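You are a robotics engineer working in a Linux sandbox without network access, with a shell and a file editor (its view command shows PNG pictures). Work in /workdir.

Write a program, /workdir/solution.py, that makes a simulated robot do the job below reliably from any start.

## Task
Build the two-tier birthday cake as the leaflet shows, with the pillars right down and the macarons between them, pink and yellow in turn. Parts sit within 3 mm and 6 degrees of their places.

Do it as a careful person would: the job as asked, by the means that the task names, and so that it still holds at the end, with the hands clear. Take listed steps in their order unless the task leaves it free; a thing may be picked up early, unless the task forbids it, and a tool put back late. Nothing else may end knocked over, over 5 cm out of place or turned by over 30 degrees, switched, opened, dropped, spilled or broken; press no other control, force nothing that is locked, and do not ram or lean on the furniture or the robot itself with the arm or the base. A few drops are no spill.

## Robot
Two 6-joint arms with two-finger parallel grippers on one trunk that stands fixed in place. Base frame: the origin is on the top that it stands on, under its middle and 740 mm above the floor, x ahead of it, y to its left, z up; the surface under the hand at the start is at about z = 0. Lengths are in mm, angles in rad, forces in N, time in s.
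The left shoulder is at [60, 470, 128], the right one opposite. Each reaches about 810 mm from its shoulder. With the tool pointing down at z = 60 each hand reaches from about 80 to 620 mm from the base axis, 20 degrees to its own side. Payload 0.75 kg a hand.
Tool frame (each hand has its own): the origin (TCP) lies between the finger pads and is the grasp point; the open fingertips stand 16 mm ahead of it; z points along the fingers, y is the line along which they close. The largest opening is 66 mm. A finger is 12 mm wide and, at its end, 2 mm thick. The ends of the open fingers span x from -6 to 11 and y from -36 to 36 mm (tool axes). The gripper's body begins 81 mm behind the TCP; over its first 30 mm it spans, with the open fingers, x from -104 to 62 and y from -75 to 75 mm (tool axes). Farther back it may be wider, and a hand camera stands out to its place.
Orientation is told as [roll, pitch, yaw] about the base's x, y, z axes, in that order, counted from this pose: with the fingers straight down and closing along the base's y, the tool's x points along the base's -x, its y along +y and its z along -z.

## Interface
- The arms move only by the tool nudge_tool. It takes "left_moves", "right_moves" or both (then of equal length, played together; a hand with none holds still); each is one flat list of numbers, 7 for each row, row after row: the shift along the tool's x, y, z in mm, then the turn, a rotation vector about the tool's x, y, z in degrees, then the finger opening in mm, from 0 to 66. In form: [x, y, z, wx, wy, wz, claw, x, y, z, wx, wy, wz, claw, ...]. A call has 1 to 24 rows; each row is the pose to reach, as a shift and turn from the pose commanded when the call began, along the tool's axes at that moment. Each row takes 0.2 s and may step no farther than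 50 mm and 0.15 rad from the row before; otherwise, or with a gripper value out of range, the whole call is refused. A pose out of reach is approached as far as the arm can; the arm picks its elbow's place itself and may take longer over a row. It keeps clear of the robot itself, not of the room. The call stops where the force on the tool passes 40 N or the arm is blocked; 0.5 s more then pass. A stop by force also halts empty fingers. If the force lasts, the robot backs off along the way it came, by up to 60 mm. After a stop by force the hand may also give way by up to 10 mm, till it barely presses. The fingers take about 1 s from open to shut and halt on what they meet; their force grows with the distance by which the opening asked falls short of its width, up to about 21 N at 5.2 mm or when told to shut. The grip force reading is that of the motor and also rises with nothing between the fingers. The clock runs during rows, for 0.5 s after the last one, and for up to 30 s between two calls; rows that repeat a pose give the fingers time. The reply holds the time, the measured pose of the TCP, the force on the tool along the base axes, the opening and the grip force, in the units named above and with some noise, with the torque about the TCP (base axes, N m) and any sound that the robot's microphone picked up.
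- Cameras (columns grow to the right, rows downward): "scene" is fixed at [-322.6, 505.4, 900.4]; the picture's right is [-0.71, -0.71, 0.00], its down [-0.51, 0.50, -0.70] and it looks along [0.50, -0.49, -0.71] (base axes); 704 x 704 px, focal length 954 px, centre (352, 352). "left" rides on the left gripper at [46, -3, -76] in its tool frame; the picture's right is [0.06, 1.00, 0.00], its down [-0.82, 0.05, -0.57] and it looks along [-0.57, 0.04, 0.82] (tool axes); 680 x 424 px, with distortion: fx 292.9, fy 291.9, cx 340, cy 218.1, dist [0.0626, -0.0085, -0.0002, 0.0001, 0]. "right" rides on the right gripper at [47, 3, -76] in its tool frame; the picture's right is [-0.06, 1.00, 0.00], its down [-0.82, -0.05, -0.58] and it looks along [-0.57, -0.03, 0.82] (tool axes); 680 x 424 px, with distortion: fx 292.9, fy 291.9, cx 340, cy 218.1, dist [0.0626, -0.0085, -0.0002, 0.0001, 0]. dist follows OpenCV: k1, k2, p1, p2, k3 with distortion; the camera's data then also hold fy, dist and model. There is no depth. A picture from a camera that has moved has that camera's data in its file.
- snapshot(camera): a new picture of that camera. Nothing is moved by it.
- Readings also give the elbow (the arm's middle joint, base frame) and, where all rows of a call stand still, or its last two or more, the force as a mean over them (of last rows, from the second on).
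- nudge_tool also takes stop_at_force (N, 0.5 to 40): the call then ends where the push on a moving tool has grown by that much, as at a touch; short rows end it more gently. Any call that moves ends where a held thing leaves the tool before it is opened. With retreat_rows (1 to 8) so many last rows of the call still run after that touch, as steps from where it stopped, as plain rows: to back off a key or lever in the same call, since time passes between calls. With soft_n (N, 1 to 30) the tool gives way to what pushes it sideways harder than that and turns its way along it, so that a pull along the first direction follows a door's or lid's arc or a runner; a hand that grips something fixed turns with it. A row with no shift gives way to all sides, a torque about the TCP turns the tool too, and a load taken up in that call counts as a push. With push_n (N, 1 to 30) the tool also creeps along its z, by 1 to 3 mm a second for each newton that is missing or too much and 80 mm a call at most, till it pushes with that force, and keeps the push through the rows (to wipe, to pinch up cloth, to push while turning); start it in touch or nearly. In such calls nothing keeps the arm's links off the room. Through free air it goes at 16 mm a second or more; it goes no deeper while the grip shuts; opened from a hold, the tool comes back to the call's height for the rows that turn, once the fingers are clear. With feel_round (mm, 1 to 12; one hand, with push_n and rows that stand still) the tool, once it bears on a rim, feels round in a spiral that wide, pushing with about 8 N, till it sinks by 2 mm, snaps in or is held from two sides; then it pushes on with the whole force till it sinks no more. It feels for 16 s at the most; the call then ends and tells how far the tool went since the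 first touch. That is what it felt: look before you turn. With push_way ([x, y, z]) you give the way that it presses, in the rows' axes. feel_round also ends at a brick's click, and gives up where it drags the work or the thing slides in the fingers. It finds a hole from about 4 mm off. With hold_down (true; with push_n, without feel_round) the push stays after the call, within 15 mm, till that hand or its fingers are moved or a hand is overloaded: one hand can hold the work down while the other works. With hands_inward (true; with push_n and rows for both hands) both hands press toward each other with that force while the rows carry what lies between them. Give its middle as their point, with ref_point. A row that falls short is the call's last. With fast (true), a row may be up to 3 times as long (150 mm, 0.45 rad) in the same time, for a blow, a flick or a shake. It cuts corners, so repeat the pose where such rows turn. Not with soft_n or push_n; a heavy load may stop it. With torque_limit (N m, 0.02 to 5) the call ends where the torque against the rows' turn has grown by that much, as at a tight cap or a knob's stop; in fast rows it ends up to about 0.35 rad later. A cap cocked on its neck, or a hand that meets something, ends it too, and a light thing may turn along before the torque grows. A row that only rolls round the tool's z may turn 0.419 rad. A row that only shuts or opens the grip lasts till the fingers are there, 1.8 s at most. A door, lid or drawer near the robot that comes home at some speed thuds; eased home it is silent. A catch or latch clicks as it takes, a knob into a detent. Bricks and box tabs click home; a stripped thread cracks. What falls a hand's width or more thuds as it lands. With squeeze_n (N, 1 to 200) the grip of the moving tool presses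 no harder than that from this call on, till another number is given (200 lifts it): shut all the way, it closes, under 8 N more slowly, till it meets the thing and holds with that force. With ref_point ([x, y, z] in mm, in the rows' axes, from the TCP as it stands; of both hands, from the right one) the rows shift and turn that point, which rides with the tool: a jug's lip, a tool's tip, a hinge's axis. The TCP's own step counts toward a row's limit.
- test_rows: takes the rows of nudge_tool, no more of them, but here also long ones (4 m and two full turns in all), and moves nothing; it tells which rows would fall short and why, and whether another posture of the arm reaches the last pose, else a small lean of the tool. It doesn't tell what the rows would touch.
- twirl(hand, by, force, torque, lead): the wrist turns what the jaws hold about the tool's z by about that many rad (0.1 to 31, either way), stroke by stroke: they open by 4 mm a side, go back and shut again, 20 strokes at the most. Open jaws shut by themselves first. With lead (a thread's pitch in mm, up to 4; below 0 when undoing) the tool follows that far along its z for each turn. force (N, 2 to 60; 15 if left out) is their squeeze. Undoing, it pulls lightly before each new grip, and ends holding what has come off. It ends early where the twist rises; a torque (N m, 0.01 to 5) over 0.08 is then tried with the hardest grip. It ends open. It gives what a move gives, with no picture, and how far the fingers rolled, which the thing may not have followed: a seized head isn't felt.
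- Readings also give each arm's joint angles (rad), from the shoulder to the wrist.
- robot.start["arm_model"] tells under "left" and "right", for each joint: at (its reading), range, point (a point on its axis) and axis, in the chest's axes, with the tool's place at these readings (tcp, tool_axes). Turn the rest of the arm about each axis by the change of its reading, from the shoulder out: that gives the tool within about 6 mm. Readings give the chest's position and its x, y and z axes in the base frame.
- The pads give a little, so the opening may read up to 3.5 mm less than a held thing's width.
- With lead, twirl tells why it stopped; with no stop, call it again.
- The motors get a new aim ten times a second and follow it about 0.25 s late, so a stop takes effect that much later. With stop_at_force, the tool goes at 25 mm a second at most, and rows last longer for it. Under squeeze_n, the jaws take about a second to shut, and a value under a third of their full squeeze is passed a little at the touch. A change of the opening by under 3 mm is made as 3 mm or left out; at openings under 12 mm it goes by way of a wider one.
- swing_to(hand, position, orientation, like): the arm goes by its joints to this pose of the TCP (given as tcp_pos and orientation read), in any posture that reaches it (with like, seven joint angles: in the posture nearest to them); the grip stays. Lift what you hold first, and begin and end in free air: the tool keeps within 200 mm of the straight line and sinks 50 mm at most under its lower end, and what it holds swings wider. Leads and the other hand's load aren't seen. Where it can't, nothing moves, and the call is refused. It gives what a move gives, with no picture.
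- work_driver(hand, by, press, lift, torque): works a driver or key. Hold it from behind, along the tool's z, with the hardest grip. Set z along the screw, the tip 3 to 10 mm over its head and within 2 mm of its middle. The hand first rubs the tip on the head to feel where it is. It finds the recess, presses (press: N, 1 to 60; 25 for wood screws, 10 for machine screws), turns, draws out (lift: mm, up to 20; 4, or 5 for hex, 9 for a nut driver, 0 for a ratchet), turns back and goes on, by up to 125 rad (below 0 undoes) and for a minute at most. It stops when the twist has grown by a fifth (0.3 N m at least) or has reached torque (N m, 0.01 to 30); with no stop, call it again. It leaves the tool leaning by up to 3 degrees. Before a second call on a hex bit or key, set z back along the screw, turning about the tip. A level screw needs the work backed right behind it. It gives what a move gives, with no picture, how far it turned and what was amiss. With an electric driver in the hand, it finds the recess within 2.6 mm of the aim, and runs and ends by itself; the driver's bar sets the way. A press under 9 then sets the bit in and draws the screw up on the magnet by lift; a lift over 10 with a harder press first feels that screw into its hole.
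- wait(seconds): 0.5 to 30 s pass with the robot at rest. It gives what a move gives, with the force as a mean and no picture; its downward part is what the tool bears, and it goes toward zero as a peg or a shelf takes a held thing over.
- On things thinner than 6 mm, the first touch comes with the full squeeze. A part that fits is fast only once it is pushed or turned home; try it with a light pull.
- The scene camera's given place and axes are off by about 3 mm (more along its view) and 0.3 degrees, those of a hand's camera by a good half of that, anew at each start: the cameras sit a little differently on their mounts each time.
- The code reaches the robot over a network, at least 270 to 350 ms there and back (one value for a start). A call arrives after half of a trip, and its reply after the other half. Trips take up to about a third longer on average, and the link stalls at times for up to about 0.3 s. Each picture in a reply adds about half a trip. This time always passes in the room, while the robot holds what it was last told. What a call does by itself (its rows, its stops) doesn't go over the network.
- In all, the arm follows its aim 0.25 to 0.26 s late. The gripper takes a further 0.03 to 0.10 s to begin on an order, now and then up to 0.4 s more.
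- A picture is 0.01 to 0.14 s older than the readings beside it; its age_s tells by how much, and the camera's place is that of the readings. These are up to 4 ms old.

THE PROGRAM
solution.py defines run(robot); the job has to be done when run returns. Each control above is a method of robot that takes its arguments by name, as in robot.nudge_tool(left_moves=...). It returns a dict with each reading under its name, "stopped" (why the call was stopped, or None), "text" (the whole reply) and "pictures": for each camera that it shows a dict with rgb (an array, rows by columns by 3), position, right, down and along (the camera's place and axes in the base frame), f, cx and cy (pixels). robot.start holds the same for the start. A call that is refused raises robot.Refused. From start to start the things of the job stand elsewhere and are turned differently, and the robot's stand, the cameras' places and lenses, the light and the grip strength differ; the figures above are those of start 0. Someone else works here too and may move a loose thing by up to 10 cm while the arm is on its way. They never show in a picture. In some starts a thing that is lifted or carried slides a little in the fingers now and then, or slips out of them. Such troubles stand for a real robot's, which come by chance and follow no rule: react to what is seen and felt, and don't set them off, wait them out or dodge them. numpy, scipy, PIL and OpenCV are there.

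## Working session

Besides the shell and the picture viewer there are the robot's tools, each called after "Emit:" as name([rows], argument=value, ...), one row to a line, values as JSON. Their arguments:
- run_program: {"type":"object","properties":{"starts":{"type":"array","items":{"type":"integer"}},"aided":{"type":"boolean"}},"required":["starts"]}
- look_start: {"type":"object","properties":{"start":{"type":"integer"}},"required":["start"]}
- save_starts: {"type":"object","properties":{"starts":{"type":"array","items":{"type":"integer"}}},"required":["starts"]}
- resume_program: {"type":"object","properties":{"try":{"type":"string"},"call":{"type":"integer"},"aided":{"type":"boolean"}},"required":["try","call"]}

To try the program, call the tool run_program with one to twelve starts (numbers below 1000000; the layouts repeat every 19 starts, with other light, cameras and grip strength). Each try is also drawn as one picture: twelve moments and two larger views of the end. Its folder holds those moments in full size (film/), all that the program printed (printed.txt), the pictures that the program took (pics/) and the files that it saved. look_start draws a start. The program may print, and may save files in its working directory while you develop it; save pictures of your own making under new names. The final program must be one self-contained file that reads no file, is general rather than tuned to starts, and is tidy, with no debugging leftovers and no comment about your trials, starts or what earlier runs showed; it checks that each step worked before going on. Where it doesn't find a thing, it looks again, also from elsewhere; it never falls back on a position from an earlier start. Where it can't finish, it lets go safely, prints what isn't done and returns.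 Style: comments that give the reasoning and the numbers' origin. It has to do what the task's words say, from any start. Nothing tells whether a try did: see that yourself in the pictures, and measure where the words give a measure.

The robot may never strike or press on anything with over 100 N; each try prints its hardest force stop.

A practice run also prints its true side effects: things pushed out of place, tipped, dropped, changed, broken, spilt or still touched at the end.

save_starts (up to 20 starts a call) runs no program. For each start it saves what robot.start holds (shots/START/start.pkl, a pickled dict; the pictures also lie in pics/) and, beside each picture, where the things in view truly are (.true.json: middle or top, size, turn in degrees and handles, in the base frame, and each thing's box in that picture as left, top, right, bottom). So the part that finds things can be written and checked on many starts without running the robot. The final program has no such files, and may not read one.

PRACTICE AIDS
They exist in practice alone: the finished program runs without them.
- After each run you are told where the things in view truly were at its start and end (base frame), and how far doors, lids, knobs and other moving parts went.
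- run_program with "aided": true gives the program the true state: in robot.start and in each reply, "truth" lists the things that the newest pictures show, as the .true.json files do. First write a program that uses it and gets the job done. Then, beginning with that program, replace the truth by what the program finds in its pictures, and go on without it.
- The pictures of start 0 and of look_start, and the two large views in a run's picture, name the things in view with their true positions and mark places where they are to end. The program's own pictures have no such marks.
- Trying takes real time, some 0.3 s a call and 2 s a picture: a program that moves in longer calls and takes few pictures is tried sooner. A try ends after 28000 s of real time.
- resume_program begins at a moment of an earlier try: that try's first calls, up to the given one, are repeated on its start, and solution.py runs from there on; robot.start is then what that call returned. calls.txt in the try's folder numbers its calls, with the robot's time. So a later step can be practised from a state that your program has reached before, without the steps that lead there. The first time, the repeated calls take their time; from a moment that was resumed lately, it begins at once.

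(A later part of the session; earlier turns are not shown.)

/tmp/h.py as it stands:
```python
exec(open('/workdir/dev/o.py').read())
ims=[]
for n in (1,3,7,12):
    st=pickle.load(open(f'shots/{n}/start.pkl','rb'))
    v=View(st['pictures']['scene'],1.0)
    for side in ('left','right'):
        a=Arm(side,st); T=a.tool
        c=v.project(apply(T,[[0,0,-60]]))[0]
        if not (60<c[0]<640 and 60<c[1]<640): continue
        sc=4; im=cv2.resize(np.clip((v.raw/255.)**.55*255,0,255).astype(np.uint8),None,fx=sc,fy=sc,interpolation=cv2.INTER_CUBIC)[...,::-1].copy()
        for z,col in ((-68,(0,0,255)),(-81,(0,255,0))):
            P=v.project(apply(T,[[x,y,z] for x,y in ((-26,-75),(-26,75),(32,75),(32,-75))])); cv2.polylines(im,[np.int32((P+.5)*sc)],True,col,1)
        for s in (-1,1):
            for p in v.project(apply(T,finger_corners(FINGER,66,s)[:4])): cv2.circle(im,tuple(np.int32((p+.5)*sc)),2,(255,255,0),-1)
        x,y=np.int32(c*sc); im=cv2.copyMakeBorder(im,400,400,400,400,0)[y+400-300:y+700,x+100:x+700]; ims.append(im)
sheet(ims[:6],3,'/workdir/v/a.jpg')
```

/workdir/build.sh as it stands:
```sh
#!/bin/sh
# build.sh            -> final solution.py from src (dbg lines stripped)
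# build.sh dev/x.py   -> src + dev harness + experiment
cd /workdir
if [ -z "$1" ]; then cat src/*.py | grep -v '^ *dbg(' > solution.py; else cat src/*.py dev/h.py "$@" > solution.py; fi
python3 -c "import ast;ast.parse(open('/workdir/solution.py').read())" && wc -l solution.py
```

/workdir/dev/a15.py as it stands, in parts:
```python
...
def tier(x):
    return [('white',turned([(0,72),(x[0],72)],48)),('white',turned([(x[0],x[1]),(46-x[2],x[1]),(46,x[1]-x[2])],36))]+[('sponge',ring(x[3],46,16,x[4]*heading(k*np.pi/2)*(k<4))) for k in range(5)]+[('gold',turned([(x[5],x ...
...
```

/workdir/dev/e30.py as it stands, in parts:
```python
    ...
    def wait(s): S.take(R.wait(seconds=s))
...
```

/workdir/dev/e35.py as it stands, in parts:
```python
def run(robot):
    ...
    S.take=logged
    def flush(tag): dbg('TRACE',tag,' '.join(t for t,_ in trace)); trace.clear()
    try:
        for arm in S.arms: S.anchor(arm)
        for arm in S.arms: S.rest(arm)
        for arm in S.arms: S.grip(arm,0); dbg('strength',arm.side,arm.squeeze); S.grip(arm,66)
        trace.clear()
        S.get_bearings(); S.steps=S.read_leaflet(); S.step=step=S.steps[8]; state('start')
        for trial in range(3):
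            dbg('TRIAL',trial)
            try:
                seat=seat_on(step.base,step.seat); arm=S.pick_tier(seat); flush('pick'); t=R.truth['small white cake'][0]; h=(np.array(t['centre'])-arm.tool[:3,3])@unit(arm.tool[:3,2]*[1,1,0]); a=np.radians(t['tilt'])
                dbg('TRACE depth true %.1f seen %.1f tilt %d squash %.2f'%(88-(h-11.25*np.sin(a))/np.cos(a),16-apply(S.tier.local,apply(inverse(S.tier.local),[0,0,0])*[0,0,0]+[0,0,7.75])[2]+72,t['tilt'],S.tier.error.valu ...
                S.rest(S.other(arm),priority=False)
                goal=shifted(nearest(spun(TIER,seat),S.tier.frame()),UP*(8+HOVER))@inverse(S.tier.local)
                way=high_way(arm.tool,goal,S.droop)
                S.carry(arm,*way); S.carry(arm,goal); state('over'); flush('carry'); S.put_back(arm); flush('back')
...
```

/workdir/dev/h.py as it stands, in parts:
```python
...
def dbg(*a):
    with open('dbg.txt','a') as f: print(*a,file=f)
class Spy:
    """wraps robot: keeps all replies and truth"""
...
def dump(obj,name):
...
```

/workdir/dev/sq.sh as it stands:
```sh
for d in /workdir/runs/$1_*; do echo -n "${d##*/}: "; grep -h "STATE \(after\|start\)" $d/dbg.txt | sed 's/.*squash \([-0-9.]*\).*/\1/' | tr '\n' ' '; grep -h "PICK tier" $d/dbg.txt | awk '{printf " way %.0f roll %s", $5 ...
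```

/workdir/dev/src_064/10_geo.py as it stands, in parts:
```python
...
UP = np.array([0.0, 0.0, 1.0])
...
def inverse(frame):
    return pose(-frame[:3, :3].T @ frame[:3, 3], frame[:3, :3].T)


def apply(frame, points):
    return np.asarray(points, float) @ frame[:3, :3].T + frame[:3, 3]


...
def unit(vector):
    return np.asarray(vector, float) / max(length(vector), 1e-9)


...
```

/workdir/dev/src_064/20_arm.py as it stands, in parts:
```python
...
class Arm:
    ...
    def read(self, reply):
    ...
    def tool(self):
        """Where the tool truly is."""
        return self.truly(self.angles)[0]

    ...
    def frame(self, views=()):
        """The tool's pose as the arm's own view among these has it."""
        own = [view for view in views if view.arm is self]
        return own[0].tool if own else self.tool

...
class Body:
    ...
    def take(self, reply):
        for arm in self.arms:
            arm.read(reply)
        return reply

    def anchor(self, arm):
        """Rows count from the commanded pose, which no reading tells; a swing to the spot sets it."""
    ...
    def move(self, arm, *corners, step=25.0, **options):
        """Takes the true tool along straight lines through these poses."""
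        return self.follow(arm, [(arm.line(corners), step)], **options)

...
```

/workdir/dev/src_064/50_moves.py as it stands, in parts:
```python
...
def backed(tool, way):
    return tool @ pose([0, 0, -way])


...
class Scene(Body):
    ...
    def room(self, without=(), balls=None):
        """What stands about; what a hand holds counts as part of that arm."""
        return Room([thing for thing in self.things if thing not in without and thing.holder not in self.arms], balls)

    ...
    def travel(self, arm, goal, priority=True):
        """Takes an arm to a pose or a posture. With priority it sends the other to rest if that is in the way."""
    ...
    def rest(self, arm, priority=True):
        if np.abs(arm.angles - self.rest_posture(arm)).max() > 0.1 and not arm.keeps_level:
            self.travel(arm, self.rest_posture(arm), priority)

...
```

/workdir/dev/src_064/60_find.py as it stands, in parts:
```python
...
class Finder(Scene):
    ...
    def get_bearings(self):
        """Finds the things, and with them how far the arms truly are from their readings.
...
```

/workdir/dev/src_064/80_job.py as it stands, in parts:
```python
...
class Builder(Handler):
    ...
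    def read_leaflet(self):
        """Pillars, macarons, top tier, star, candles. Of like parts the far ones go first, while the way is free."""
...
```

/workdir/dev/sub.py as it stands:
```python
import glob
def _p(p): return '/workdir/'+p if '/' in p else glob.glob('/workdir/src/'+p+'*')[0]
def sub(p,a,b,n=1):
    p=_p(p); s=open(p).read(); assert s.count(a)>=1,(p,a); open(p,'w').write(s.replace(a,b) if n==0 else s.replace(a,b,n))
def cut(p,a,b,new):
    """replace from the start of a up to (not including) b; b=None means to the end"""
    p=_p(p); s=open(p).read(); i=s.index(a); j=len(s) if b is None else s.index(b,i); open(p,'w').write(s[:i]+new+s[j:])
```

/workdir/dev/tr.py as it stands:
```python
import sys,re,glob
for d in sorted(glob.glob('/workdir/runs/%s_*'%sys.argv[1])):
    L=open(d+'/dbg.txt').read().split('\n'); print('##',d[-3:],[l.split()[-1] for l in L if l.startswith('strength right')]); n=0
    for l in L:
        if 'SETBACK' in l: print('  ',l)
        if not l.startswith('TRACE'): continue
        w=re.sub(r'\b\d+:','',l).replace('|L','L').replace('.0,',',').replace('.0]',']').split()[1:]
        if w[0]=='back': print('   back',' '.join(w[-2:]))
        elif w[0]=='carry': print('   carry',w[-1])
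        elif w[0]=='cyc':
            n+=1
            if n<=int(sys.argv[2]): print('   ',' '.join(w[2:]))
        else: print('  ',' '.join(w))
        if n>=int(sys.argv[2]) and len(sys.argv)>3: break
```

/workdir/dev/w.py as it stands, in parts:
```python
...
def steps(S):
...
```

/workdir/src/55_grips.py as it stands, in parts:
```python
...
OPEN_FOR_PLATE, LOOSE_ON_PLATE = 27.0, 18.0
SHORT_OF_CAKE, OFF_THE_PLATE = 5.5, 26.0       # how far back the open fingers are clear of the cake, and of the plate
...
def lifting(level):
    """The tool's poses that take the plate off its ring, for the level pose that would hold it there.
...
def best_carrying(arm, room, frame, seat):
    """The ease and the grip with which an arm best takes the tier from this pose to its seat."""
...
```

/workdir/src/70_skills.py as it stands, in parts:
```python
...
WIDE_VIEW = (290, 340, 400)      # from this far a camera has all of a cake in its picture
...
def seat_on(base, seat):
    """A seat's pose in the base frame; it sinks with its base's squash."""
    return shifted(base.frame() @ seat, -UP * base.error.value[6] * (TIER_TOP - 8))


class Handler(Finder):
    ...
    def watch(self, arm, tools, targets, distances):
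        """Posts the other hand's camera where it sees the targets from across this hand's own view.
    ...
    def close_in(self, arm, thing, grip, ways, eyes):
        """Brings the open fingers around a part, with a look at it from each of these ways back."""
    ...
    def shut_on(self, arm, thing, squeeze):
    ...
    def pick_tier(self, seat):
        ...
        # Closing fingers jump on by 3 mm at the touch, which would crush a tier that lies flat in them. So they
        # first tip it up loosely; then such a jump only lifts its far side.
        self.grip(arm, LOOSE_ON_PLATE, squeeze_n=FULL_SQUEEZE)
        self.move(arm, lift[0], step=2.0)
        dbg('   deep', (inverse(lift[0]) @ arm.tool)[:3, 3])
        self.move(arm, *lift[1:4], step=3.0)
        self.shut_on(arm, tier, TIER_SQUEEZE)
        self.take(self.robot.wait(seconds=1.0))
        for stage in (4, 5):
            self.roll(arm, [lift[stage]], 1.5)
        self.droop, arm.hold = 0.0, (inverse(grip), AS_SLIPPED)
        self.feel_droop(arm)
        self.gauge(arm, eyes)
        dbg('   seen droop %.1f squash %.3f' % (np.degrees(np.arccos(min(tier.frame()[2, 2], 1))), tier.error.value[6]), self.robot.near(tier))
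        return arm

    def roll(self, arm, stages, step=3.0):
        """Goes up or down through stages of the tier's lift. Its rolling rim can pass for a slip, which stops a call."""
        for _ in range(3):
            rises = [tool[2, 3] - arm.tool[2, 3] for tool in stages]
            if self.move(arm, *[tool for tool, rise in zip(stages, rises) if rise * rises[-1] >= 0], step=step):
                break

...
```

Emit:
run_program(starts=[95,85,90,84,88,100], aided=true)

```text
start 95: the program ran to its end; ended at 576 s after 224 calls; force stops 0; side effects: none; picture: runs/067_start95/film.png
truly, at the start (base frame, mm): large blue cake middle [265.0, -46.0, 35.0], turned -90.0 degrees; white cake pillar middle [96.0, 230.0, 59.0], turned -125.0 degrees; white cake pillar middle [70.0, 193.0, 59.0], turned -125.0 degrees; white cake pillar middle [44.0, 156.0, 59.0], turned -125.0 degrees; pink macaron middle [67.0, -107.0, 11.0], turned -16.0 degrees; yellow macaron middle [204.0, -205.0, 11.0], turned -86.0 degrees; pink macaron middle [261.0, -478.0, 11.0], turned -76.0 degrees; yellow macaron middle [214.0, -386.0, 11.0], turned 76.0 degrees; small white cake middle [299.0, -274.0, 69.0], turned -106.0 degrees; red candle middle [327.0, 275.0, 45.0], turned -64.0 degrees; red candle middle [345.0, 239.0, 45.0], turned -64.0 degrees; red candle middle [380.0, 167.0, 45.0], turned -64.0 degrees; red candle middle [398.0, 131.0, 45.0], turned -64.0 degrees; gold star topper middle [211.0, 407.0, 6.0], turned 178.0 degrees; steel riser ring middle [299.0, -274.0, 25.0], turned -106.0 degrees; cake leaflet middle [552.0, -142.0, 133.0], turned -93.0 degrees
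truly, at the end (base frame, mm): large blue cake middle [265.0, -46.0, 35.0], turned -90.0 degrees; white cake pillar middle [96.0, 230.0, 59.0], turned -125.0 degrees; white cake pillar middle [70.0, 193.0, 59.0], turned -125.0 degrees; white cake pillar middle [44.0, 156.0, 59.0], turned -125.0 degrees; pink macaron middle [67.0, -107.0, 11.0], turned -16.0 degrees; yellow macaron middle [204.0, -205.0, 11.0], turned -86.0 degrees; pink macaron middle [261.0, -478.0, 11.0], turned -76.0 degrees; yellow macaron middle [214.0, -386.0, 11.0], turned 76.0 degrees; small white cake middle [301.0, -275.0, 69.0], turned -108.0 degrees; red candle middle [327.0, 275.0, 45.0], turned -64.0 degrees; red candle middle [345.0, 239.0, 45.0], turned -64.0 degrees; red candle middle [380.0, 167.0, 45.0], turned -64.0 degrees; red candle middle [398.0, 131.0, 45.0], turned -64.0 degrees; gold star topper middle [211.0, 407.0, 6.0], turned 178.0 degrees; steel riser ring middle [299.0, -273.0, 25.0], turned -107.0 degrees; candle block middle [363.0, 203.0, 13.0], turned -64.0 degrees

start 85: the program ran to its end; ended at 591 s after 229 calls; force stops 0; side effects: none; picture: runs/067_start85/film.png
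truly, at the start (base frame, mm): large blue cake middle [350.0, 57.0, 35.0], turned -88.0 degrees; white cake pillar middle [203.0, 370.0, 59.0], turned -80.0 degrees; white cake pillar middle [211.0, 326.0, 59.0], turned -80.0 degrees; white cake pillar middle [219.0, 282.0, 59.0], turned -80.0 degrees; white cake pillar middle [227.0, 238.0, 59.0], turned -80.0 degrees; pink macaron middle [169.0, -30.0, 11.0], turned 86.0 degrees; yellow macaron middle [221.0, -125.0, 11.0], turned -88.0 degrees; pink macaron middle [208.0, -304.0, 11.0], turned -112.0 degrees; yellow macaron middle [346.0, -294.0, 11.0], turned -81.0 degrees; small white cake middle [387.0, -197.0, 69.0], turned -127.0 degrees; red candle middle [358.0, 431.0, 45.0], turned -92.0 degrees; red candle middle [357.0, 391.0, 45.0], turned -92.0 degrees; red candle middle [355.0, 311.0, 45.0], turned -92.0 degrees; red candle middle [353.0, 271.0, 45.0], turned -92.0 degrees; gold star topper middle [475.0, 270.0, 6.0], turned 174.0 degrees; candle block middle [356.0, 351.0, 13.0], turned -92.0 degrees
truly, at the end (base frame, mm): large blue cake middle [350.0, 57.0, 35.0], turned -88.0 degrees; white cake pillar middle [203.0, 370.0, 59.0], turned -80.0 degrees; white cake pillar middle [211.0, 326.0, 59.0], turned -80.0 degrees; white cake pillar middle [219.0, 282.0, 59.0], turned -80.0 degrees; white cake pillar middle [227.0, 238.0, 59.0], turned -80.0 degrees; pink macaron middle [169.0, -30.0, 11.0], turned 86.0 degrees; yellow macaron middle [221.0, -125.0, 11.0], turned -88.0 degrees; pink macaron middle [208.0, -304.0, 11.0], turned -112.0 degrees; yellow macaron middle [346.0, -294.0, 11.0], turned -81.0 degrees; small white cake middle [392.0, -195.0, 69.0], turned -130.0 degrees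; red candle middle [358.0, 431.0, 45.0], turned -92.0 degrees; red candle middle [357.0, 391.0, 45.0], turned -92.0 degrees; red candle middle [355.0, 311.0, 45.0], turned -92.0 degrees; red candle middle [353.0, 271.0, 45.0], turned -92.0 degrees; gold star topper middle [475.0, 270.0, 6.0], turned 174.0 degrees; pillar block middle [215.0, 304.0, 18.0], turned -80.0 degrees

start 90: the program ran to its end; ended at 583 s after 228 calls; force stops 0; side effects: none; picture: runs/067_start90/film.png
truly, at the start (base frame, mm): large blue cake middle [203.0, -37.0, 35.0], turned -95.0 degrees; white cake pillar middle [157.0, 299.0, 59.0], turned -115.0 degrees; white cake pillar middle [138.0, 258.0, 59.0], turned -115.0 degrees; white cake pillar middle [119.0, 217.0, 59.0], turned -115.0 degrees; white cake pillar middle [100.0, 176.0, 59.0], turned -115.0 degrees; pink macaron middle [-1.0, -113.0, 11.0], turned 38.0 degrees; yellow macaron middle [219.0, -240.0, 11.0], turned -93.0 degrees; pink macaron middle [139.0, -298.0, 11.0], turned -95.0 degrees; yellow macaron middle [62.0, -284.0, 11.0], turned 136.0 degrees; small white cake middle [253.0, -330.0, 69.0], turned -114.0 degrees; red candle middle [255.0, 308.0, 45.0], turned -81.0 degrees; red candle middle [261.0, 269.0, 45.0], turned -75.0 degrees; red candle middle [274.0, 189.0, 45.0], turned -81.0 degrees; red candle middle [280.0, 150.0, 45.0], turned -81.0 degrees; gold star topper middle [342.0, 265.0, 6.0], turned -38.0 degrees; cake leaflet middle [479.0, 13.0, 133.0], turned -98.0 degrees
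truly, at the end (base frame, mm): large blue cake middle [203.0, -37.0, 35.0], turned -95.0 degrees; white cake pillar middle [157.0, 299.0, 59.0], turned -115.0 degrees; white cake pillar middle [138.0, 258.0, 59.0], turned -115.0 degrees; white cake pillar middle [119.0, 217.0, 59.0], turned -115.0 degrees; white cake pillar middle [100.0, 176.0, 59.0], turned -115.0 degrees; pink macaron middle [-1.0, -113.0, 11.0], turned 38.0 degrees; yellow macaron middle [219.0, -240.0, 11.0], turned -93.0 degrees; pink macaron middle [139.0, -298.0, 11.0], turned -95.0 degrees; yellow macaron middle [62.0, -284.0, 11.0], turned 136.0 degrees; small white cake middle [253.0, -328.0, 69.0], turned -117.0 degrees; red candle middle [255.0, 308.0, 45.0], turned -81.0 degrees; red candle middle [261.0, 269.0, 45.0], turned -75.0 degrees; red candle middle [274.0, 189.0, 45.0], turned -81.0 degrees; red candle middle [280.0, 150.0, 45.0], turned -81.0 degrees; gold star topper middle [342.0, 265.0, 6.0], turned -38.0 degrees; steel riser ring middle [254.0, -330.0, 25.0], turned -116.0 degrees

start 84: the program ran to its end; ended at 534 s after 215 calls; force stops 0; side effects: none; picture: runs/067_start84/film.png
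truly, at the start (base frame, mm): large blue cake middle [310.0, 0.0, 35.0], turned -90.0 degrees; white cake pillar middle [169.0, 345.0, 59.0], turned -92.0 degrees; white cake pillar middle [168.0, 300.0, 59.0], turned -92.0 degrees; white cake pillar middle [166.0, 255.0, 59.0], turned -92.0 degrees; white cake pillar middle [164.0, 210.0, 59.0], turned -92.0 degrees; pink macaron middle [122.0, -129.0, 11.0], turned -169.0 degrees; yellow macaron middle [159.0, -238.0, 11.0], turned -95.0 degrees; pink macaron middle [119.0, -348.0, 11.0], turned -79.0 degrees; yellow macaron middle [210.0, -335.0, 11.0], turned -124.0 degrees; small white cake middle [329.0, -261.0, 69.0], turned -113.0 degrees; red candle middle [393.0, 324.0, 45.0], turned -117.0 degrees; red candle middle [375.0, 288.0, 45.0], turned -117.0 degrees; red candle middle [339.0, 217.0, 45.0], turned -117.0 degrees; red candle middle [321.0, 181.0, 45.0], turned -117.0 degrees; gold star topper middle [268.0, 311.0, 6.0], turned 163.0 degrees; candle block middle [357.0, 252.0, 13.0], turned -117.0 degrees
truly, at the end (base frame, mm): large blue cake middle [310.0, 0.0, 35.0], turned -90.0 degrees; white cake pillar middle [169.0, 345.0, 59.0], turned -92.0 degrees; white cake pillar middle [168.0, 300.0, 59.0], turned -92.0 degrees; white cake pillar middle [166.0, 255.0, 59.0], turned -92.0 degrees; white cake pillar middle [164.0, 210.0, 59.0], turned -92.0 degrees; pink macaron middle [122.0, -129.0, 11.0], turned -169.0 degrees; yellow macaron middle [159.0, -238.0, 11.0], turned -95.0 degrees; pink macaron middle [119.0, -348.0, 11.0], turned -79.0 degrees; yellow macaron middle [210.0, -335.0, 11.0], turned -124.0 degrees; small white cake middle [328.0, -251.0, 72.0], turned -111.0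 degrees; red candle middle [393.0, 324.0, 45.0], turned -117.0 degrees; red candle middle [375.0, 288.0, 45.0], turned -117.0 degrees; red candle middle [339.0, 217.0, 45.0], turned -117.0 degrees; red candle middle [321.0, 181.0, 45.0], turned -117.0 degrees; gold star topper middle [268.0, 311.0, 6.0], turned 163.0 degrees; steel riser ring middle [329.0, -261.0, 25.0], turned -113.0 degrees

start 88: the program ran to its end; ended at 572 s after 228 calls; force stops 0; side effects: none; picture: runs/067_start88/film.png
truly, at the start (base frame, mm): large blue cake middle [316.0, -49.0, 35.0], turned -91.0 degrees; white cake pillar middle [148.0, 204.0, 59.0], turned -108.0 degrees; white cake pillar middle [135.0, 161.0, 59.0], turned -108.0 degrees; white cake pillar middle [121.0, 118.0, 59.0], turned -108.0 degrees; white cake pillar middle [107.0, 75.0, 59.0], turned -108.0 degrees; pink macaron middle [190.0, -224.0, 11.0], turned -85.0 degrees; yellow macaron middle [226.0, -297.0, 11.0], turned -102.0 degrees; pink macaron middle [296.0, -384.0, 11.0], turned -87.0 degrees; yellow macaron middle [120.0, -315.0, 11.0], turned -73.0 degrees; small white cake middle [390.0, -312.0, 69.0], turned -89.0 degrees; red candle middle [265.0, 276.0, 45.0], turned -90.0 degrees; red candle middle [265.0, 236.0, 45.0], turned -90.0 degrees; red candle middle [264.0, 156.0, 45.0], turned -90.0 degrees; red candle middle [264.0, 116.0, 45.0], turned -90.0 degrees; gold star topper middle [388.0, 296.0, 6.0], turned 58.0 degrees; candle block middle [265.0, 196.0, 13.0], turned -90.0 degrees
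truly, at the end (base frame, mm): large blue cake middle [316.0, -49.0, 35.0], turned -91.0 degrees; white cake pillar middle [148.0, 204.0, 59.0], turned -108.0 degrees; white cake pillar middle [135.0, 161.0, 59.0], turned -108.0 degrees; white cake pillar middle [121.0, 118.0, 59.0], turned -108.0 degrees; white cake pillar middle [107.0, 75.0, 59.0], turned -108.0 degrees; pink macaron middle [190.0, -224.0, 11.0], turned -85.0 degrees; yellow macaron middle [226.0, -297.0, 11.0], turned -102.0 degrees; pink macaron middle [296.0, -384.0, 11.0], turned -87.0 degrees; yellow macaron middle [120.0, -315.0, 11.0], turned -73.0 degrees; small white cake middle [389.0, -313.0, 69.0], turned -88.0 degrees; red candle middle [265.0, 276.0, 45.0], turned -90.0 degrees; red candle middle [265.0, 236.0, 45.0], turned -90.0 degrees; red candle middle [264.0, 156.0, 45.0], turned -90.0 degrees; red candle middle [264.0, 116.0, 45.0], turned -90.0 degrees; gold star topper middle [388.0, 296.0, 6.0], turned 58.0 degrees; steel riser ring middle [389.0, -312.0, 25.0], turned -90.0 degrees

start 100: the program ran to its end; ended at 581 s after 228 calls; force stops 0; side effects: none; picture: runs/067_start100/film.png
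truly, at the start (base frame, mm): large blue cake middle [223.0, 12.0, 35.0], turned -90.0 degrees; white cake pillar middle [133.0, 321.0, 59.0], turned -60.0 degrees; white cake pillar middle [156.0, 282.0, 59.0], turned -60.0 degrees; white cake pillar middle [179.0, 243.0, 59.0], turned -60.0 degrees; white cake pillar middle [202.0, 204.0, 59.0], turned -60.0 degrees; pink macaron middle [119.0, -168.0, 11.0], turned -81.0 degrees; yellow macaron middle [236.0, -153.0, 11.0], turned 92.0 degrees; pink macaron middle [61.0, -297.0, 11.0], turned -10.0 degrees; yellow macaron middle [289.0, -360.0, 11.0], turned -66.0 degrees; small white cake middle [277.0, -246.0, 69.0], turned -93.0 degrees; red candle middle [283.0, 365.0, 45.0], turned -85.0 degrees; red candle middle [286.0, 326.0, 45.0], turned -85.0 degrees; red candle middle [293.0, 246.0, 45.0], turned -85.0 degrees; red candle middle [297.0, 206.0, 45.0], turned -85.0 degrees; gold star topper middle [393.0, 118.0, 6.0], turned -39.0 degrees; cake leaflet middle [544.0, -50.0, 133.0], turned -89.0 degrees
truly, at the end (base frame, mm): large blue cake middle [223.0, 12.0, 35.0], turned -90.0 degrees; white cake pillar middle [133.0, 321.0, 59.0], turned -60.0 degrees; white cake pillar middle [156.0, 282.0, 59.0], turned -60.0 degrees; white cake pillar middle [179.0, 243.0, 59.0], turned -60.0 degrees; white cake pillar middle [202.0, 204.0, 59.0], turned -60.0 degrees; pink macaron middle [119.0, -168.0, 11.0], turned -81.0 degrees; yellow macaron middle [236.0, -153.0, 11.0], turned 92.0 degrees; pink macaron middle [61.0, -297.0, 11.0], turned -10.0 degrees; yellow macaron middle [289.0, -360.0, 11.0], turned -66.0 degrees; small white cake middle [274.0, -244.0, 69.0], turned -97.0 degrees; red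 candle middle [283.0, 365.0, 45.0], turned -85.0 degrees; red candle middle [286.0, 326.0, 45.0], turned -85.0 degrees; red candle middle [293.0, 246.0, 45.0], turned -85.0 degrees; red candle middle [297.0, 206.0, 45.0], turned -85.0 degrees; gold star topper middle [393.0, 118.0, 6.0], turned -39.0 degrees; candle block middle [290.0, 286.0, 13.0], turned -85.0 degrees
```

```bash
cd /workdir; python3 dev/tr.py 067 3 | grep -v back | sed 's/L200.0.*L5/L5/'; sh dev/sq.sh 067
```

```text
## 100 ['24.5']
   pick L5.5 13.3/3.5 12.3/3.3 13.2/6.6 13.2/6.6
   depth true 16.5 seen 18.4 tilt 9 squash 0.19
   carry 13.3/6.7
   pick L5.5 12.3/4.6 12.2/3.7 13.0/7.2 13.0/6.7
   depth true 16.3 seen 17.9 tilt 9 squash 0.19
   carry 13.0/7.0
   pick L5.5 12.4/12.7 12.3/4.0 13.3/6.7 13.3/7.2
   depth true 15.8 seen 18.1 tilt 10 squash 0.19
   carry 13.3/7.2
## t84 ['23.3']
   pick L5.5 12.8/3.6 12.8/4.0 13.6/6.5 13.6/6.6
   depth true 21.0 seen 20.0 tilt 9 squash 0.17
   carry 13.6/7.1
   pick L5.5 13.3/3.9 12.2/4.2 13.0/7.0 13.0/7.3
   depth true 21.3 seen 19.3 tilt 8 squash 0.17
   carry 13.3/7.1
   trouble L5.5 12.8/3.3 12.8/3.6 14.2/8.2 15.1/7.1
   !!! SETBACK 2 the top tier is not held well
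## t85 ['20.3']
   pick L5.5 12.9/5.9 12.1/3.8 13.3/7.1 13.3/7.0
   depth true 17.0 seen 18.7 tilt 10 squash 0.20
   carry 13.3/7.5
   pick L5.5 12.1/4.0 11.7/3.5 12.9/6.8 12.9/7.2
   depth true 18.3 seen 20.1 tilt 10 squash 0.21
   trouble L5.5 12.9/7.4 12.9/7.6 12.9/7.2 12.9/7.1 12.9/7.4 18.7/7.3
   !!! SETBACK 1 the top tier is not held well
   pick L5.5 18.7/7.0 18.7/7.0 18.7/6.9 18.7/7.5 17.9/4.6 10.9/5.0 17.9/0.4 17.9/0.3 L5.5 12.9/3.8 11.7/4.8 12.9/6.9 12.9/7.1
   depth true 20.8 seen 19.4 tilt 9 squash 0.22
   carry 12.9/7.5
## t88 ['23.7']
   pick L5.5 12.9/4.7 12.5/3.9 13.5/7.0 13.5/6.5
   depth true 17.8 seen 18.0 tilt 9 squash 0.18
   carry 13.5/6.6
   pick L5.5 13.1/3.4 12.0/4.2 12.7/6.8 12.7/7.1
   depth true 17.0 seen 18.0 tilt 8 squash 0.19
   carry 12.7/6.9
   pick L5.5 12.7/5.1 12.2/3.8 13.3/6.8 13.3/7.2
   depth true 17.0 seen 18.1 tilt 10 squash 0.21
   carry 13.3/7.0
## t90 ['18.7']
   pick L5.5 13.0/4.8 11.5/4.1 13.0/6.9 13.0/7.2
   depth true 21.1 seen 18.0 tilt 8 squash 0.18
   carry 13.0/7.0
   pick L5.5 11.9/7.4 12.2/5.0 13.0/7.7 13.0/7.0
   depth true 21.0 seen 17.9 tilt 8 squash 0.18
   carry 13.0/7.1
   pick L5.5 13.0/4.2 11.5/5.4 13.0/6.8 13.0/6.9
   depth true 20.0 seen 16.7 tilt 9 squash 0.18
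   carry 13.0/7.1
## t95 ['19.6']
   pick L5.5 13.4/3.4 12.2/5.4 13.0/6.5 13.2/6.8
   depth true 16.7 seen 19.9 tilt 9 squash 0.17
   carry 13.2/7.2
   pick L5.5 13.4/6.2 12.2/4.2 13.4/6.9 13.4/7.5
   depth true 16.5 seen 20.0 tilt 10 squash 0.19
   carry 13.4/7.3
   pick L5.5 13.2/6.8 12.2/4.1 13.4/6.8 13.4/7.3
   depth true 16.3 seen 20.9 tilt 10 squash 0.20
   carry 13.4/6.7
067_start100: -0.000 0.008 0.014 0.018  way 86 roll 1.0000000000000004 way 84 roll 1.0000000000000004 way 83 roll 1.0000000000000004
067_start84: -0.000 -0.003 -0.004 0.018  way 82 roll 1.0 way 70 roll 0.9999999999999999 way 70 roll 0.9999999999999997
067_start85: -0.000 0.046 0.057 0.054  way 68 roll 0.9999999999999999 way 67 roll 0.9999999999999998 way -39 roll 0.9999999999999999
067_start88: -0.000 0.037 0.037 0.054  way 91 roll 1.0 way 90 roll 1.0 way 92 roll 1.0
067_start90: -0.000 -0.003 -0.002 0.003  way 82 roll 1.0000000000000002 way 83 roll 1.0000000000000004 way 81 roll 1.0000000000000004
067_start95: -0.000 0.013 0.018 0.020  way -1 roll -0.9999999999999998 way -2 roll -0.9999999999999998 way -2 roll -0.9999999999999999
```

```bash
cd /workdir; cp -r src dev/src_067; cat dev/h.py | sed -n 1,60p
```

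```text
# ---- dev harness ----
import pickle, time, traceback, os, re
COUNT={'white cake pillar':4,'red candle':4,'pink macaron':2,'yellow macaron':2}
PICS={}
np.set_printoptions(suppress=True,linewidth=220,precision=2)
def dbg(*a):
    with open('dbg.txt','a') as f: print(*a,file=f)
class Spy:
    """wraps robot: keeps all replies and truth"""
    def __init__(s,r): s.r=r; s.start=r.start; s.Refused=r.Refused; s.truth={}; s.all={}; s.hands={}; s.seen={}; s.log=[]; s.t=0; s.note(r.start); s.n=0
    def note(s,o):
        names={t['name'] for t in o.get('truth',[])}
        for n in names:
            new=[t for t in o['truth'] if t['name']==n]
            for t in new:
                old=s.all.setdefault(n,[]); c=np.array(t['centre'],float)
                near=min([length(c-u) for u in old] or [0])
                hands=min([length(c-h) for h in s.hands.values()] or [999])
                if near>3 and hands>75 and (len(old)>=COUNT.get(n,1)): dbg('   ~~MOVED',n,c,'by %.0f'%near,'call',getattr(s,'n',0))
                if near>3 or not old: old.append(c)
            s.truth[n]=new
        for k in ('left','right'):
            if k+'_tcp_pos' in o: s.hands[k]=np.array(o[k+'_tcp_pos'])
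        for l in o.get('text','').split('\n'):
            if l and not l.startswith(('time_s','left_','right_','chest','truth')):
                key=re.sub(r'[-\d.]+','#',l)[:60]
                if s.seen.get(key,0)<3: dbg('   ~~TEXT',getattr(s,'n',0),l[:300])
                s.seen[key]=s.seen.get(key,0)+1
        s.t=o.get('time_s',s.t)
    def near(s,thing):
        nm={'pillar':'white cake pillar','candle':'red candle','star':'gold star topper','top tier':'small white cake'}.get(thing.shape.name,thing.shape.name)
        T=s.truth.get(nm)
        if not T: return ''
        c=apply(thing.frame(),[0,0,getattr(thing.shape,'long',38 if nm[0]=='s' else 21)/2]); t=min(T,key=lambda t:length(np.array(t['centre'])-c))
        return 'TRUE %s tilt %s yaw %s est-true %s'%(t['centre'],t['tilt'],t['yaw'],np.round(c-t['centre'],1))
    def __getattr__(s,n):
        f=getattr(s.r,n)
        def g(**k):
            o=f(**k); s.note(o); s.n+=1; s.last=o
            if n=='snapshot':
                rgb=o['pictures'][k['camera']]['rgb']; nm='p%04d.png'%s.n; cv2.imwrite(nm,rgb[...,::-1],[16,1]); PICS[id(rgb)]=(nm,rgb)
                while len(PICS)>40: PICS.pop(next(iter(PICS)))
            return o
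        return g
def eye(arm,target,dist,yaw,lean,pixel=(340,130)):
    ax=tool_axes(yaw,lean); cam=arm.camera
    ray=cam[:3,:3]@unit([(pixel[0]-340)/292,(pixel[1]-218)/292,1])
    return pose(np.array(target)-ax@(cam[:3,3]+ray*dist),ax)
def rep(B,arm,goal,tag):
    T=arm.tool
    dbg('%-10s %s t%.1f miss'%(tag,arm.side[0],B.robot.t),T[:3,3]-goal[:3,3],np.degrees(turn_of(T[:3,:3]@goal[:3,:3].T)),'dq',(arm.angles-arm.solve(goal,arm.angles))*1e3,'q',arm.angles,'gap',arm.gap)
def table_gain(view):
    px=view.raw[:130].reshape(-1,3).astype(float)
    return px
def dump(obj,name):
    class P(pickle.Pickler):
        def persistent_id(s,o):
            if isinstance(o,type) and globals().get(o.__name__) is o and o.__module__==Unknown.__module__: return o.__name__
            if isinstance(o,Spy) or type(o).__name__=='function' and '<locals>' in o.__qualname__: return 'None'
            if isinstance(o,np.ndarray) and id(o) in PICS: return 'pic:'+PICS[id(o)][0]
```

```bash
cd /workdir; cat > dev/e36.py <<'EOF'
def run(robot):
    R=Spy(robot); S=Builder(R); box={}
    def note(tag,arm):
        R.snapshot(camera=arm.side); t=R.truth['small white cake'][0]; c=np.array(t['centre'],float)
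        if 'off' not in box: box['off']=apply(S.tier.frame(),[0,0,19])-c; box['c0']=c; box['h']=unit(arm.tool[:3,2]*[1,1,0])
        h=box['h']; a=np.radians(t['tilt']); cc=c+box['off']; u=h*np.cos(a)-UP*np.sin(a); n=h*np.sin(a)+UP*np.cos(a); o=cc-19*n
        s=np.sign(arm.tool[2,1]); lo=apply(arm.tool,[3.6,-s*arm.read_gap/2,16.6])-o; hi=apply(arm.tool,[3.6,s*arm.read_gap/2,16.6])-o
        dbg('STEP %-7s pic %d moved %.1f %.1f tilt %d | lower tip depth %.1f h %.1f | upper %.1f h %.1f | dip %.1f gap %.1f F %.1f'%(tag,R.n,(c-box['c0'])@h,(c-box['c0'])[2],t['tilt'],72+lo@u,lo@n,72+hi@u,hi@n,-np.degrees(np.arcsin(arm.tool[2,2])),arm.read_gap,arm.squeeze))
    try:
        for arm in S.arms: S.anchor(arm)
        for arm in S.arms: S.rest(arm)
        S.get_bearings(); S.steps=S.read_leaflet(); S.step=step=S.steps[8]
        seat=seat_on(step.base,step.seat); tier=S.tier; room=S.room([tier]); arm=S.right
        _,grip=best_carrying(arm,room,tier.frame(),seat)
        lift=lifting(tier.frame()@grip); arm.opening=OPEN_FOR_PLATE
        S.travel(arm,backed(lift[0],70)); eyes=S.watch(arm,[lift[0],lift[-1]],tier.place+UP*52,WIDE_VIEW)
        S.close_in(arm,tier,inverse(tier.frame())@backed(lift[0],SHORT_OF_CAKE),(66,27),eyes); note('entry',arm)
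        dump(S,'entry.pkl') if 0 else None
        lift=lifting(tier.frame()@grip)
        S.grip(arm,18,squeeze_n=200.); note('narrow',arm)
        S.move(arm,lift[0],step=2.0); note('deep',arm)
        for k in (1,2,3): S.move(arm,lift[k],step=3.0); note('up%d'%k,arm)
        S.shut_on(arm,tier,5.5); note('shut',arm); S.take(R.wait(seconds=1.0)); note('wait',arm)
        for k in (4,5): S.roll(arm,[lift[k]],1.5); note('up%d'%k,arm)
    except Exception: dbg(traceback.format_exc()); print(traceback.format_exc()[-500:])
EOF
./build.sh dev/e36.py
```

```text
2316 solution.py
```

Emit:
run_program(starts=[100,88,96], aided=true)

```text
start 100: the program ran to its end; ended at 180 s after 81 calls; force stops 0; side effects: tc upper is still touched; picture: runs/068_start100/film.png
truly, at the start (base frame, mm): large blue cake middle [223.0, 12.0, 35.0], turned -90.0 degrees; white cake pillar middle [133.0, 321.0, 59.0], turned -60.0 degrees; white cake pillar middle [156.0, 282.0, 59.0], turned -60.0 degrees; white cake pillar middle [179.0, 243.0, 59.0], turned -60.0 degrees; white cake pillar middle [202.0, 204.0, 59.0], turned -60.0 degrees; pink macaron middle [119.0, -168.0, 11.0], turned -81.0 degrees; yellow macaron middle [236.0, -153.0, 11.0], turned 92.0 degrees; pink macaron middle [61.0, -297.0, 11.0], turned -10.0 degrees; yellow macaron middle [289.0, -360.0, 11.0], turned -66.0 degrees; small white cake middle [277.0, -246.0, 69.0], turned -93.0 degrees; red candle middle [283.0, 365.0, 45.0], turned -85.0 degrees; red candle middle [286.0, 326.0, 45.0], turned -85.0 degrees; red candle middle [293.0, 246.0, 45.0], turned -85.0 degrees; red candle middle [297.0, 206.0, 45.0], turned -85.0 degrees; gold star topper middle [393.0, 118.0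, 6.0], turned -39.0 degrees; cake leaflet middle [544.0, -50.0, 133.0], turned -89.0 degrees
truly, at the end (base frame, mm): large blue cake middle [223.0, 12.0, 35.0], turned -90.0 degrees; white cake pillar middle [133.0, 321.0, 59.0], turned -60.0 degrees; white cake pillar middle [179.0, 243.0, 59.0], turned -60.0 degrees; white cake pillar middle [202.0, 204.0, 59.0], turned -60.0 degrees; pink macaron middle [119.0, -168.0, 11.0], turned -81.0 degrees; yellow macaron middle [236.0, -153.0, 11.0], turned 92.0 degrees; pink macaron middle [61.0, -297.0, 11.0], turned -10.0 degrees; yellow macaron middle [289.0, -360.0, 11.0], turned -66.0 degrees; small white cake middle [277.0, -238.0, 93.0], turned -93.0 degrees; red candle middle [283.0, 365.0, 45.0], turned -85.0 degrees; red candle middle [286.0, 326.0, 45.0], turned -85.0 degrees; red candle middle [293.0, 246.0, 45.0], turned -85.0 degrees; gold star topper middle [393.0, 118.0, 6.0], turned -39.0 degrees; steel riser ring middle [277.0, -246.0, 25.0], turned -93.0 degrees; cake leaflet middle [544.0, -50.0, 133.0], turned -89.0 degrees; lid middle [590.0, -550.0, 93.0], turned -102.0 degrees

start 88: the program ran to its end; ended at 179 s after 81 calls; force stops 0; side effects: tc upper is still touched; picture: runs/068_start88/film.png
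truly, at the start (base frame, mm): large blue cake middle [316.0, -49.0, 35.0], turned -91.0 degrees; white cake pillar middle [148.0, 204.0, 59.0], turned -108.0 degrees; white cake pillar middle [135.0, 161.0, 59.0], turned -108.0 degrees; white cake pillar middle [121.0, 118.0, 59.0], turned -108.0 degrees; white cake pillar middle [107.0, 75.0, 59.0], turned -108.0 degrees; pink macaron middle [190.0, -224.0, 11.0], turned -85.0 degrees; yellow macaron middle [226.0, -297.0, 11.0], turned -102.0 degrees; pink macaron middle [296.0, -384.0, 11.0], turned -87.0 degrees; yellow macaron middle [120.0, -315.0, 11.0], turned -73.0 degrees; small white cake middle [390.0, -312.0, 69.0], turned -89.0 degrees; red candle middle [265.0, 276.0, 45.0], turned -90.0 degrees; red candle middle [265.0, 236.0, 45.0], turned -90.0 degrees; red candle middle [264.0, 156.0, 45.0], turned -90.0 degrees; red candle middle [264.0, 116.0, 45.0], turned -90.0 degrees; gold star topper middle [388.0, 296.0, 6.0], turned 58.0 degrees; candle block middle [265.0, 196.0, 13.0], turned -90.0 degrees
truly, at the end (base frame, mm): large blue cake middle [316.0, -49.0, 35.0], turned -91.0 degrees; white cake pillar middle [148.0, 204.0, 59.0], turned -108.0 degrees; white cake pillar middle [135.0, 161.0, 59.0], turned -108.0 degrees; white cake pillar middle [121.0, 118.0, 59.0], turned -108.0 degrees; white cake pillar middle [107.0, 75.0, 59.0], turned -108.0 degrees; pink macaron middle [190.0, -224.0, 11.0], turned -85.0 degrees; yellow macaron middle [226.0, -297.0, 11.0], turned -102.0 degrees; pink macaron middle [296.0, -384.0, 11.0], turned -87.0 degrees; yellow macaron middle [120.0, -315.0, 11.0], turned -73.0 degrees; small white cake middle [390.0, -305.0, 99.0], turned -88.0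 degrees; red candle middle [265.0, 276.0, 45.0], turned -90.0 degrees; red candle middle [265.0, 236.0, 45.0], turned -90.0 degrees; gold star topper middle [388.0, 296.0, 6.0], turned 58.0 degrees; steel riser ring middle [390.0, -312.0, 25.0], turned -89.0 degrees; lid middle [640.0, -600.0, 93.0], turned -102.0 degrees; honey jar middle [640.0, -600.0, 48.0], turned -102.0 degrees

start 96: the program ran to its end; ended at 186 s after 82 calls; force stops 0; side effects: tc upper is still touched; picture: runs/068_start96/film.png
truly, at the start (base frame, mm): large blue cake middle [299.0, 59.0, 35.0], turned -92.0 degrees; white cake pillar middle [221.0, 380.0, 59.0], turned -100.0 degrees; white cake pillar middle [213.0, 336.0, 59.0], turned -100.0 degrees; white cake pillar middle [205.0, 291.0, 59.0], turned -100.0 degrees; white cake pillar middle [197.0, 247.0, 59.0], turned -100.0 degrees; pink macaron middle [351.0, -106.0, 11.0], turned -82.0 degrees; yellow macaron middle [178.0, -178.0, 11.0], turned -75.0 degrees; pink macaron middle [144.0, -273.0, 11.0], turned -129.0 degrees; yellow macaron middle [207.0, -266.0, 11.0], turned -84.0 degrees; small white cake middle [356.0, -193.0, 69.0], turned -102.0 degrees; red candle middle [337.0, 411.0, 45.0], turned -69.0 degrees; red candle middle [352.0, 373.0, 45.0], turned -69.0 degrees; red candle middle [380.0, 298.0, 45.0], turned -69.0 degrees; red candle middle [394.0, 261.0, 45.0], turned -69.0 degrees; gold star topper middle [440.0, 256.0, 6.0], turned -166.0 degrees; candle block middle [366.0, 336.0, 13.0], turned -69.0 degrees
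truly, at the end (base frame, mm): large blue cake middle [299.0, 59.0, 35.0], turned -92.0 degrees; white cake pillar middle [221.0, 380.0, 59.0], turned -100.0 degrees; white cake pillar middle [213.0, 336.0, 59.0], turned -100.0 degrees; white cake pillar middle [205.0, 291.0, 59.0], turned -100.0 degrees; white cake pillar middle [197.0, 247.0, 59.0], turned -100.0 degrees; pink macaron middle [351.0, -106.0, 11.0], turned -82.0 degrees; yellow macaron middle [178.0, -178.0, 11.0], turned -75.0 degrees; pink macaron middle [144.0, -273.0, 11.0], turned -129.0 degrees; yellow macaron middle [207.0, -266.0, 11.0], turned -84.0 degrees; small white cake middle [357.0, -187.0, 98.0], turned -102.0 degrees; red candle middle [337.0, 411.0, 45.0], turned -69.0 degrees; red candle middle [352.0, 373.0, 45.0], turned -69.0 degrees; red candle middle [380.0, 298.0, 45.0], turned -69.0 degrees; red candle middle [394.0, 261.0, 45.0], turned -69.0 degrees; gold star topper middle [440.0, 256.0, 6.0], turned -166.0 degrees; steel riser ring middle [356.0, -193.0, 25.0], turned -102.0 degrees
```

```bash
cd /workdir; grep -h "STEP\|Error\|around" runs/068_*/dbg.txt | cut -c1-170
```

```text
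   around [-0.71 -0.69  0.35] TRUE [277.0, -246.0, 69.0] tilt 0 yaw -93.0 est-true [-1.9 -0.6  4. ]
STEP entry   pic 63 moved 0.0 0.0 tilt 0 | lower tip depth 15.4 h -9.5 | upper 23.4 h 16.3 | dip 17.1 gap 27.0 F 0.1
STEP narrow  pic 65 moved 0.0 0.0 tilt 0 | lower tip depth 16.4 h -5.8 | upper 21.7 h 11.4 | dip 17.2 gap 18.0 F 0.0
STEP deep    pic 67 moved 2.0 0.0 tilt 0 | lower tip depth 19.4 h -6.6 | upper 24.7 h 10.6 | dip 17.1 gap 18.0 F 0.3
STEP up1     pic 69 moved 3.0 1.0 tilt 1 | lower tip depth 19.1 h -2.1 | upper 23.6 h 15.5 | dip 15.5 gap 18.1 F 0.3
STEP up2     pic 71 moved 4.0 3.0 tilt 5 | lower tip depth 19.9 h -0.4 | upper 22.1 h 17.5 | dip 12.1 gap 18.1 F 0.4
STEP up3     pic 73 moved 6.0 6.0 tilt 10 | lower tip depth 19.0 h 1.3 | upper 18.4 h 19.4 | dip 8.1 gap 18.1 F 0.6
STEP shut    pic 75 moved 7.0 6.0 tilt 11 | lower tip depth 18.0 h 2.5 | upper 17.3 h 15.3 | dip 7.9 gap 12.8 F 3.6
STEP wait    pic 77 moved 7.0 6.0 tilt 11 | lower tip depth 17.9 h 2.5 | upper 17.2 h 15.3 | dip 7.9 gap 12.8 F 3.4
STEP up4     pic 79 moved 8.0 9.0 tilt 15 | lower tip depth 18.2 h 2.7 | upper 15.7 h 16.3 | dip 4.5 gap 13.8 F 6.8
STEP up5     pic 81 moved 8.0 25.0 tilt 13 | lower tip depth 18.7 h 2.5 | upper 15.7 h 16.0 | dip 0.4 gap 13.9 F 7.3
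   around [-0.05  0.09  0.26] TRUE [390.0, -312.0, 69.0] tilt 0 yaw -89.0 est-true [5.4 0.8 4. ]
STEP entry   pic 63 moved 0.0 0.0 tilt 0 | lower tip depth 14.6 h -9.4 | upper 22.5 h 16.5 | dip 17.0 gap 27.0 F 0.0
STEP narrow  pic 65 moved 0.0 0.0 tilt 0 | lower tip depth 16.1 h -5.1 | upper 21.4 h 12.2 | dip 17.1 gap 18.1 F 0.1
STEP deep    pic 67 moved 1.0 0.0 tilt 0 | lower tip depth 19.4 h -6.7 | upper 24.7 h 10.6 | dip 17.0 gap 18.1 F 0.5
STEP up1     pic 69 moved 2.0 0.0 tilt 1 | lower tip depth 20.0 h -2.1 | upper 24.5 h 15.5 | dip 15.3 gap 18.1 F 0.5
STEP up2     pic 71 moved 4.0 3.0 tilt 5 | lower tip depth 19.4 h 0.3 | upper 21.7 h 18.3 | dip 12.2 gap 18.1 F 0.5
STEP up3     pic 73 moved 6.0 6.0 tilt 10 | lower tip depth 19.3 h 1.1 | upper 18.8 h 19.3 | dip 8.3 gap 18.2 F 0.4
STEP shut    pic 75 moved 7.0 6.0 tilt 11 | lower tip depth 18.6 h 1.9 | upper 17.9 h 15.6 | dip 7.9 gap 13.7 F 3.9
STEP wait    pic 77 moved 7.0 6.0 tilt 12 | lower tip depth 18.8 h 1.3 | upper 18.0 h 13.6 | dip 8.1 gap 12.3 F 4.4
STEP up4     pic 79 moved 8.0 12.0 tilt 12 | lower tip depth 18.6 h 3.1 | upper 16.9 h 16.0 | dip 4.5 gap 13.1 F 6.7
STEP up5     pic 81 moved 7.0 30.0 tilt 8 | lower tip depth 19.6 h 3.4 | upper 17.9 h 16.4 | dip 0.4 gap 13.1 F 6.8
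   around [-0.68 -0.24 -0.42] TRUE [356.0, -193.0, 69.0] tilt 0 yaw -102.0 est-true [4.9 6.4 4. ]
STEP entry   pic 64 moved 0.0 0.0 tilt 0 | lower tip depth 15.1 h -8.6 | upper 23.0 h 17.1 | dip 16.9 gap 26.9 F 0.2
STEP narrow  pic 66 moved 0.0 0.0 tilt 0 | lower tip depth 16.3 h -2.5 | upper 21.5 h 14.6 | dip 17.0 gap 17.9 F 0.1
STEP deep    pic 68 moved 1.2 0.0 tilt 0 | lower tip depth 19.2 h -6.4 | upper 24.5 h 10.7 | dip 17.1 gap 17.9 F 0.0
STEP up1     pic 70 moved 1.2 0.0 tilt 0 | lower tip depth 20.3 h -1.1 | upper 25.1 h 16.5 | dip 15.3 gap 18.2 F 0.2
STEP up2     pic 72 moved 2.9 2.0 tilt 3 | lower tip depth 19.7 h 0.7 | upper 22.7 h 18.7 | dip 12.4 gap 18.2 F 0.6
STEP up3     pic 74 moved 6.3 6.0 tilt 10 | lower tip depth 19.2 h 2.1 | upper 18.6 h 20.3 | dip 8.1 gap 18.2 F 0.3
STEP shut    pic 76 moved 7.3 6.0 tilt 12 | lower tip depth 19.0 h 2.8 | upper 18.0 h 16.2 | dip 7.9 gap 13.4 F 3.2
STEP wait    pic 78 moved 7.1 6.0 tilt 11 | lower tip depth 19.3 h 3.2 | upper 18.7 h 15.4 | dip 8.0 gap 12.3 F 4.8
STEP up4     pic 80 moved 6.9 11.0 tilt 12 | lower tip depth 18.7 h 3.4 | upper 17.0 h 16.2 | dip 4.7 gap 12.9 F 6.5
STEP up5     pic 82 moved 6.1 29.0 tilt 8 | lower tip depth 19.4 h 3.1 | upper 17.7 h 15.9 | dip 0.5 gap 12.9 F 7.1
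```

```bash
cd /workdir; cat > /tmp/ed.py <<'EOF'
exec(open('/workdir/dev/sub.py').read())
sub('70_','''        for stage in (4, 5):
            self.roll(arm, [lift[stage]], 1.5)
''','''        for stage in (4, 3, 2, 1, 2, 3, 4, 5):
            self.roll(arm, [lift[stage]], 2.0)
''')
EOF
python3 /tmp/ed.py; sed -i 's/for trial in range(3):/for trial in range(2):/' dev/e35.py; ./build.sh dev/e35.py
```

```text
2332 solution.py
```

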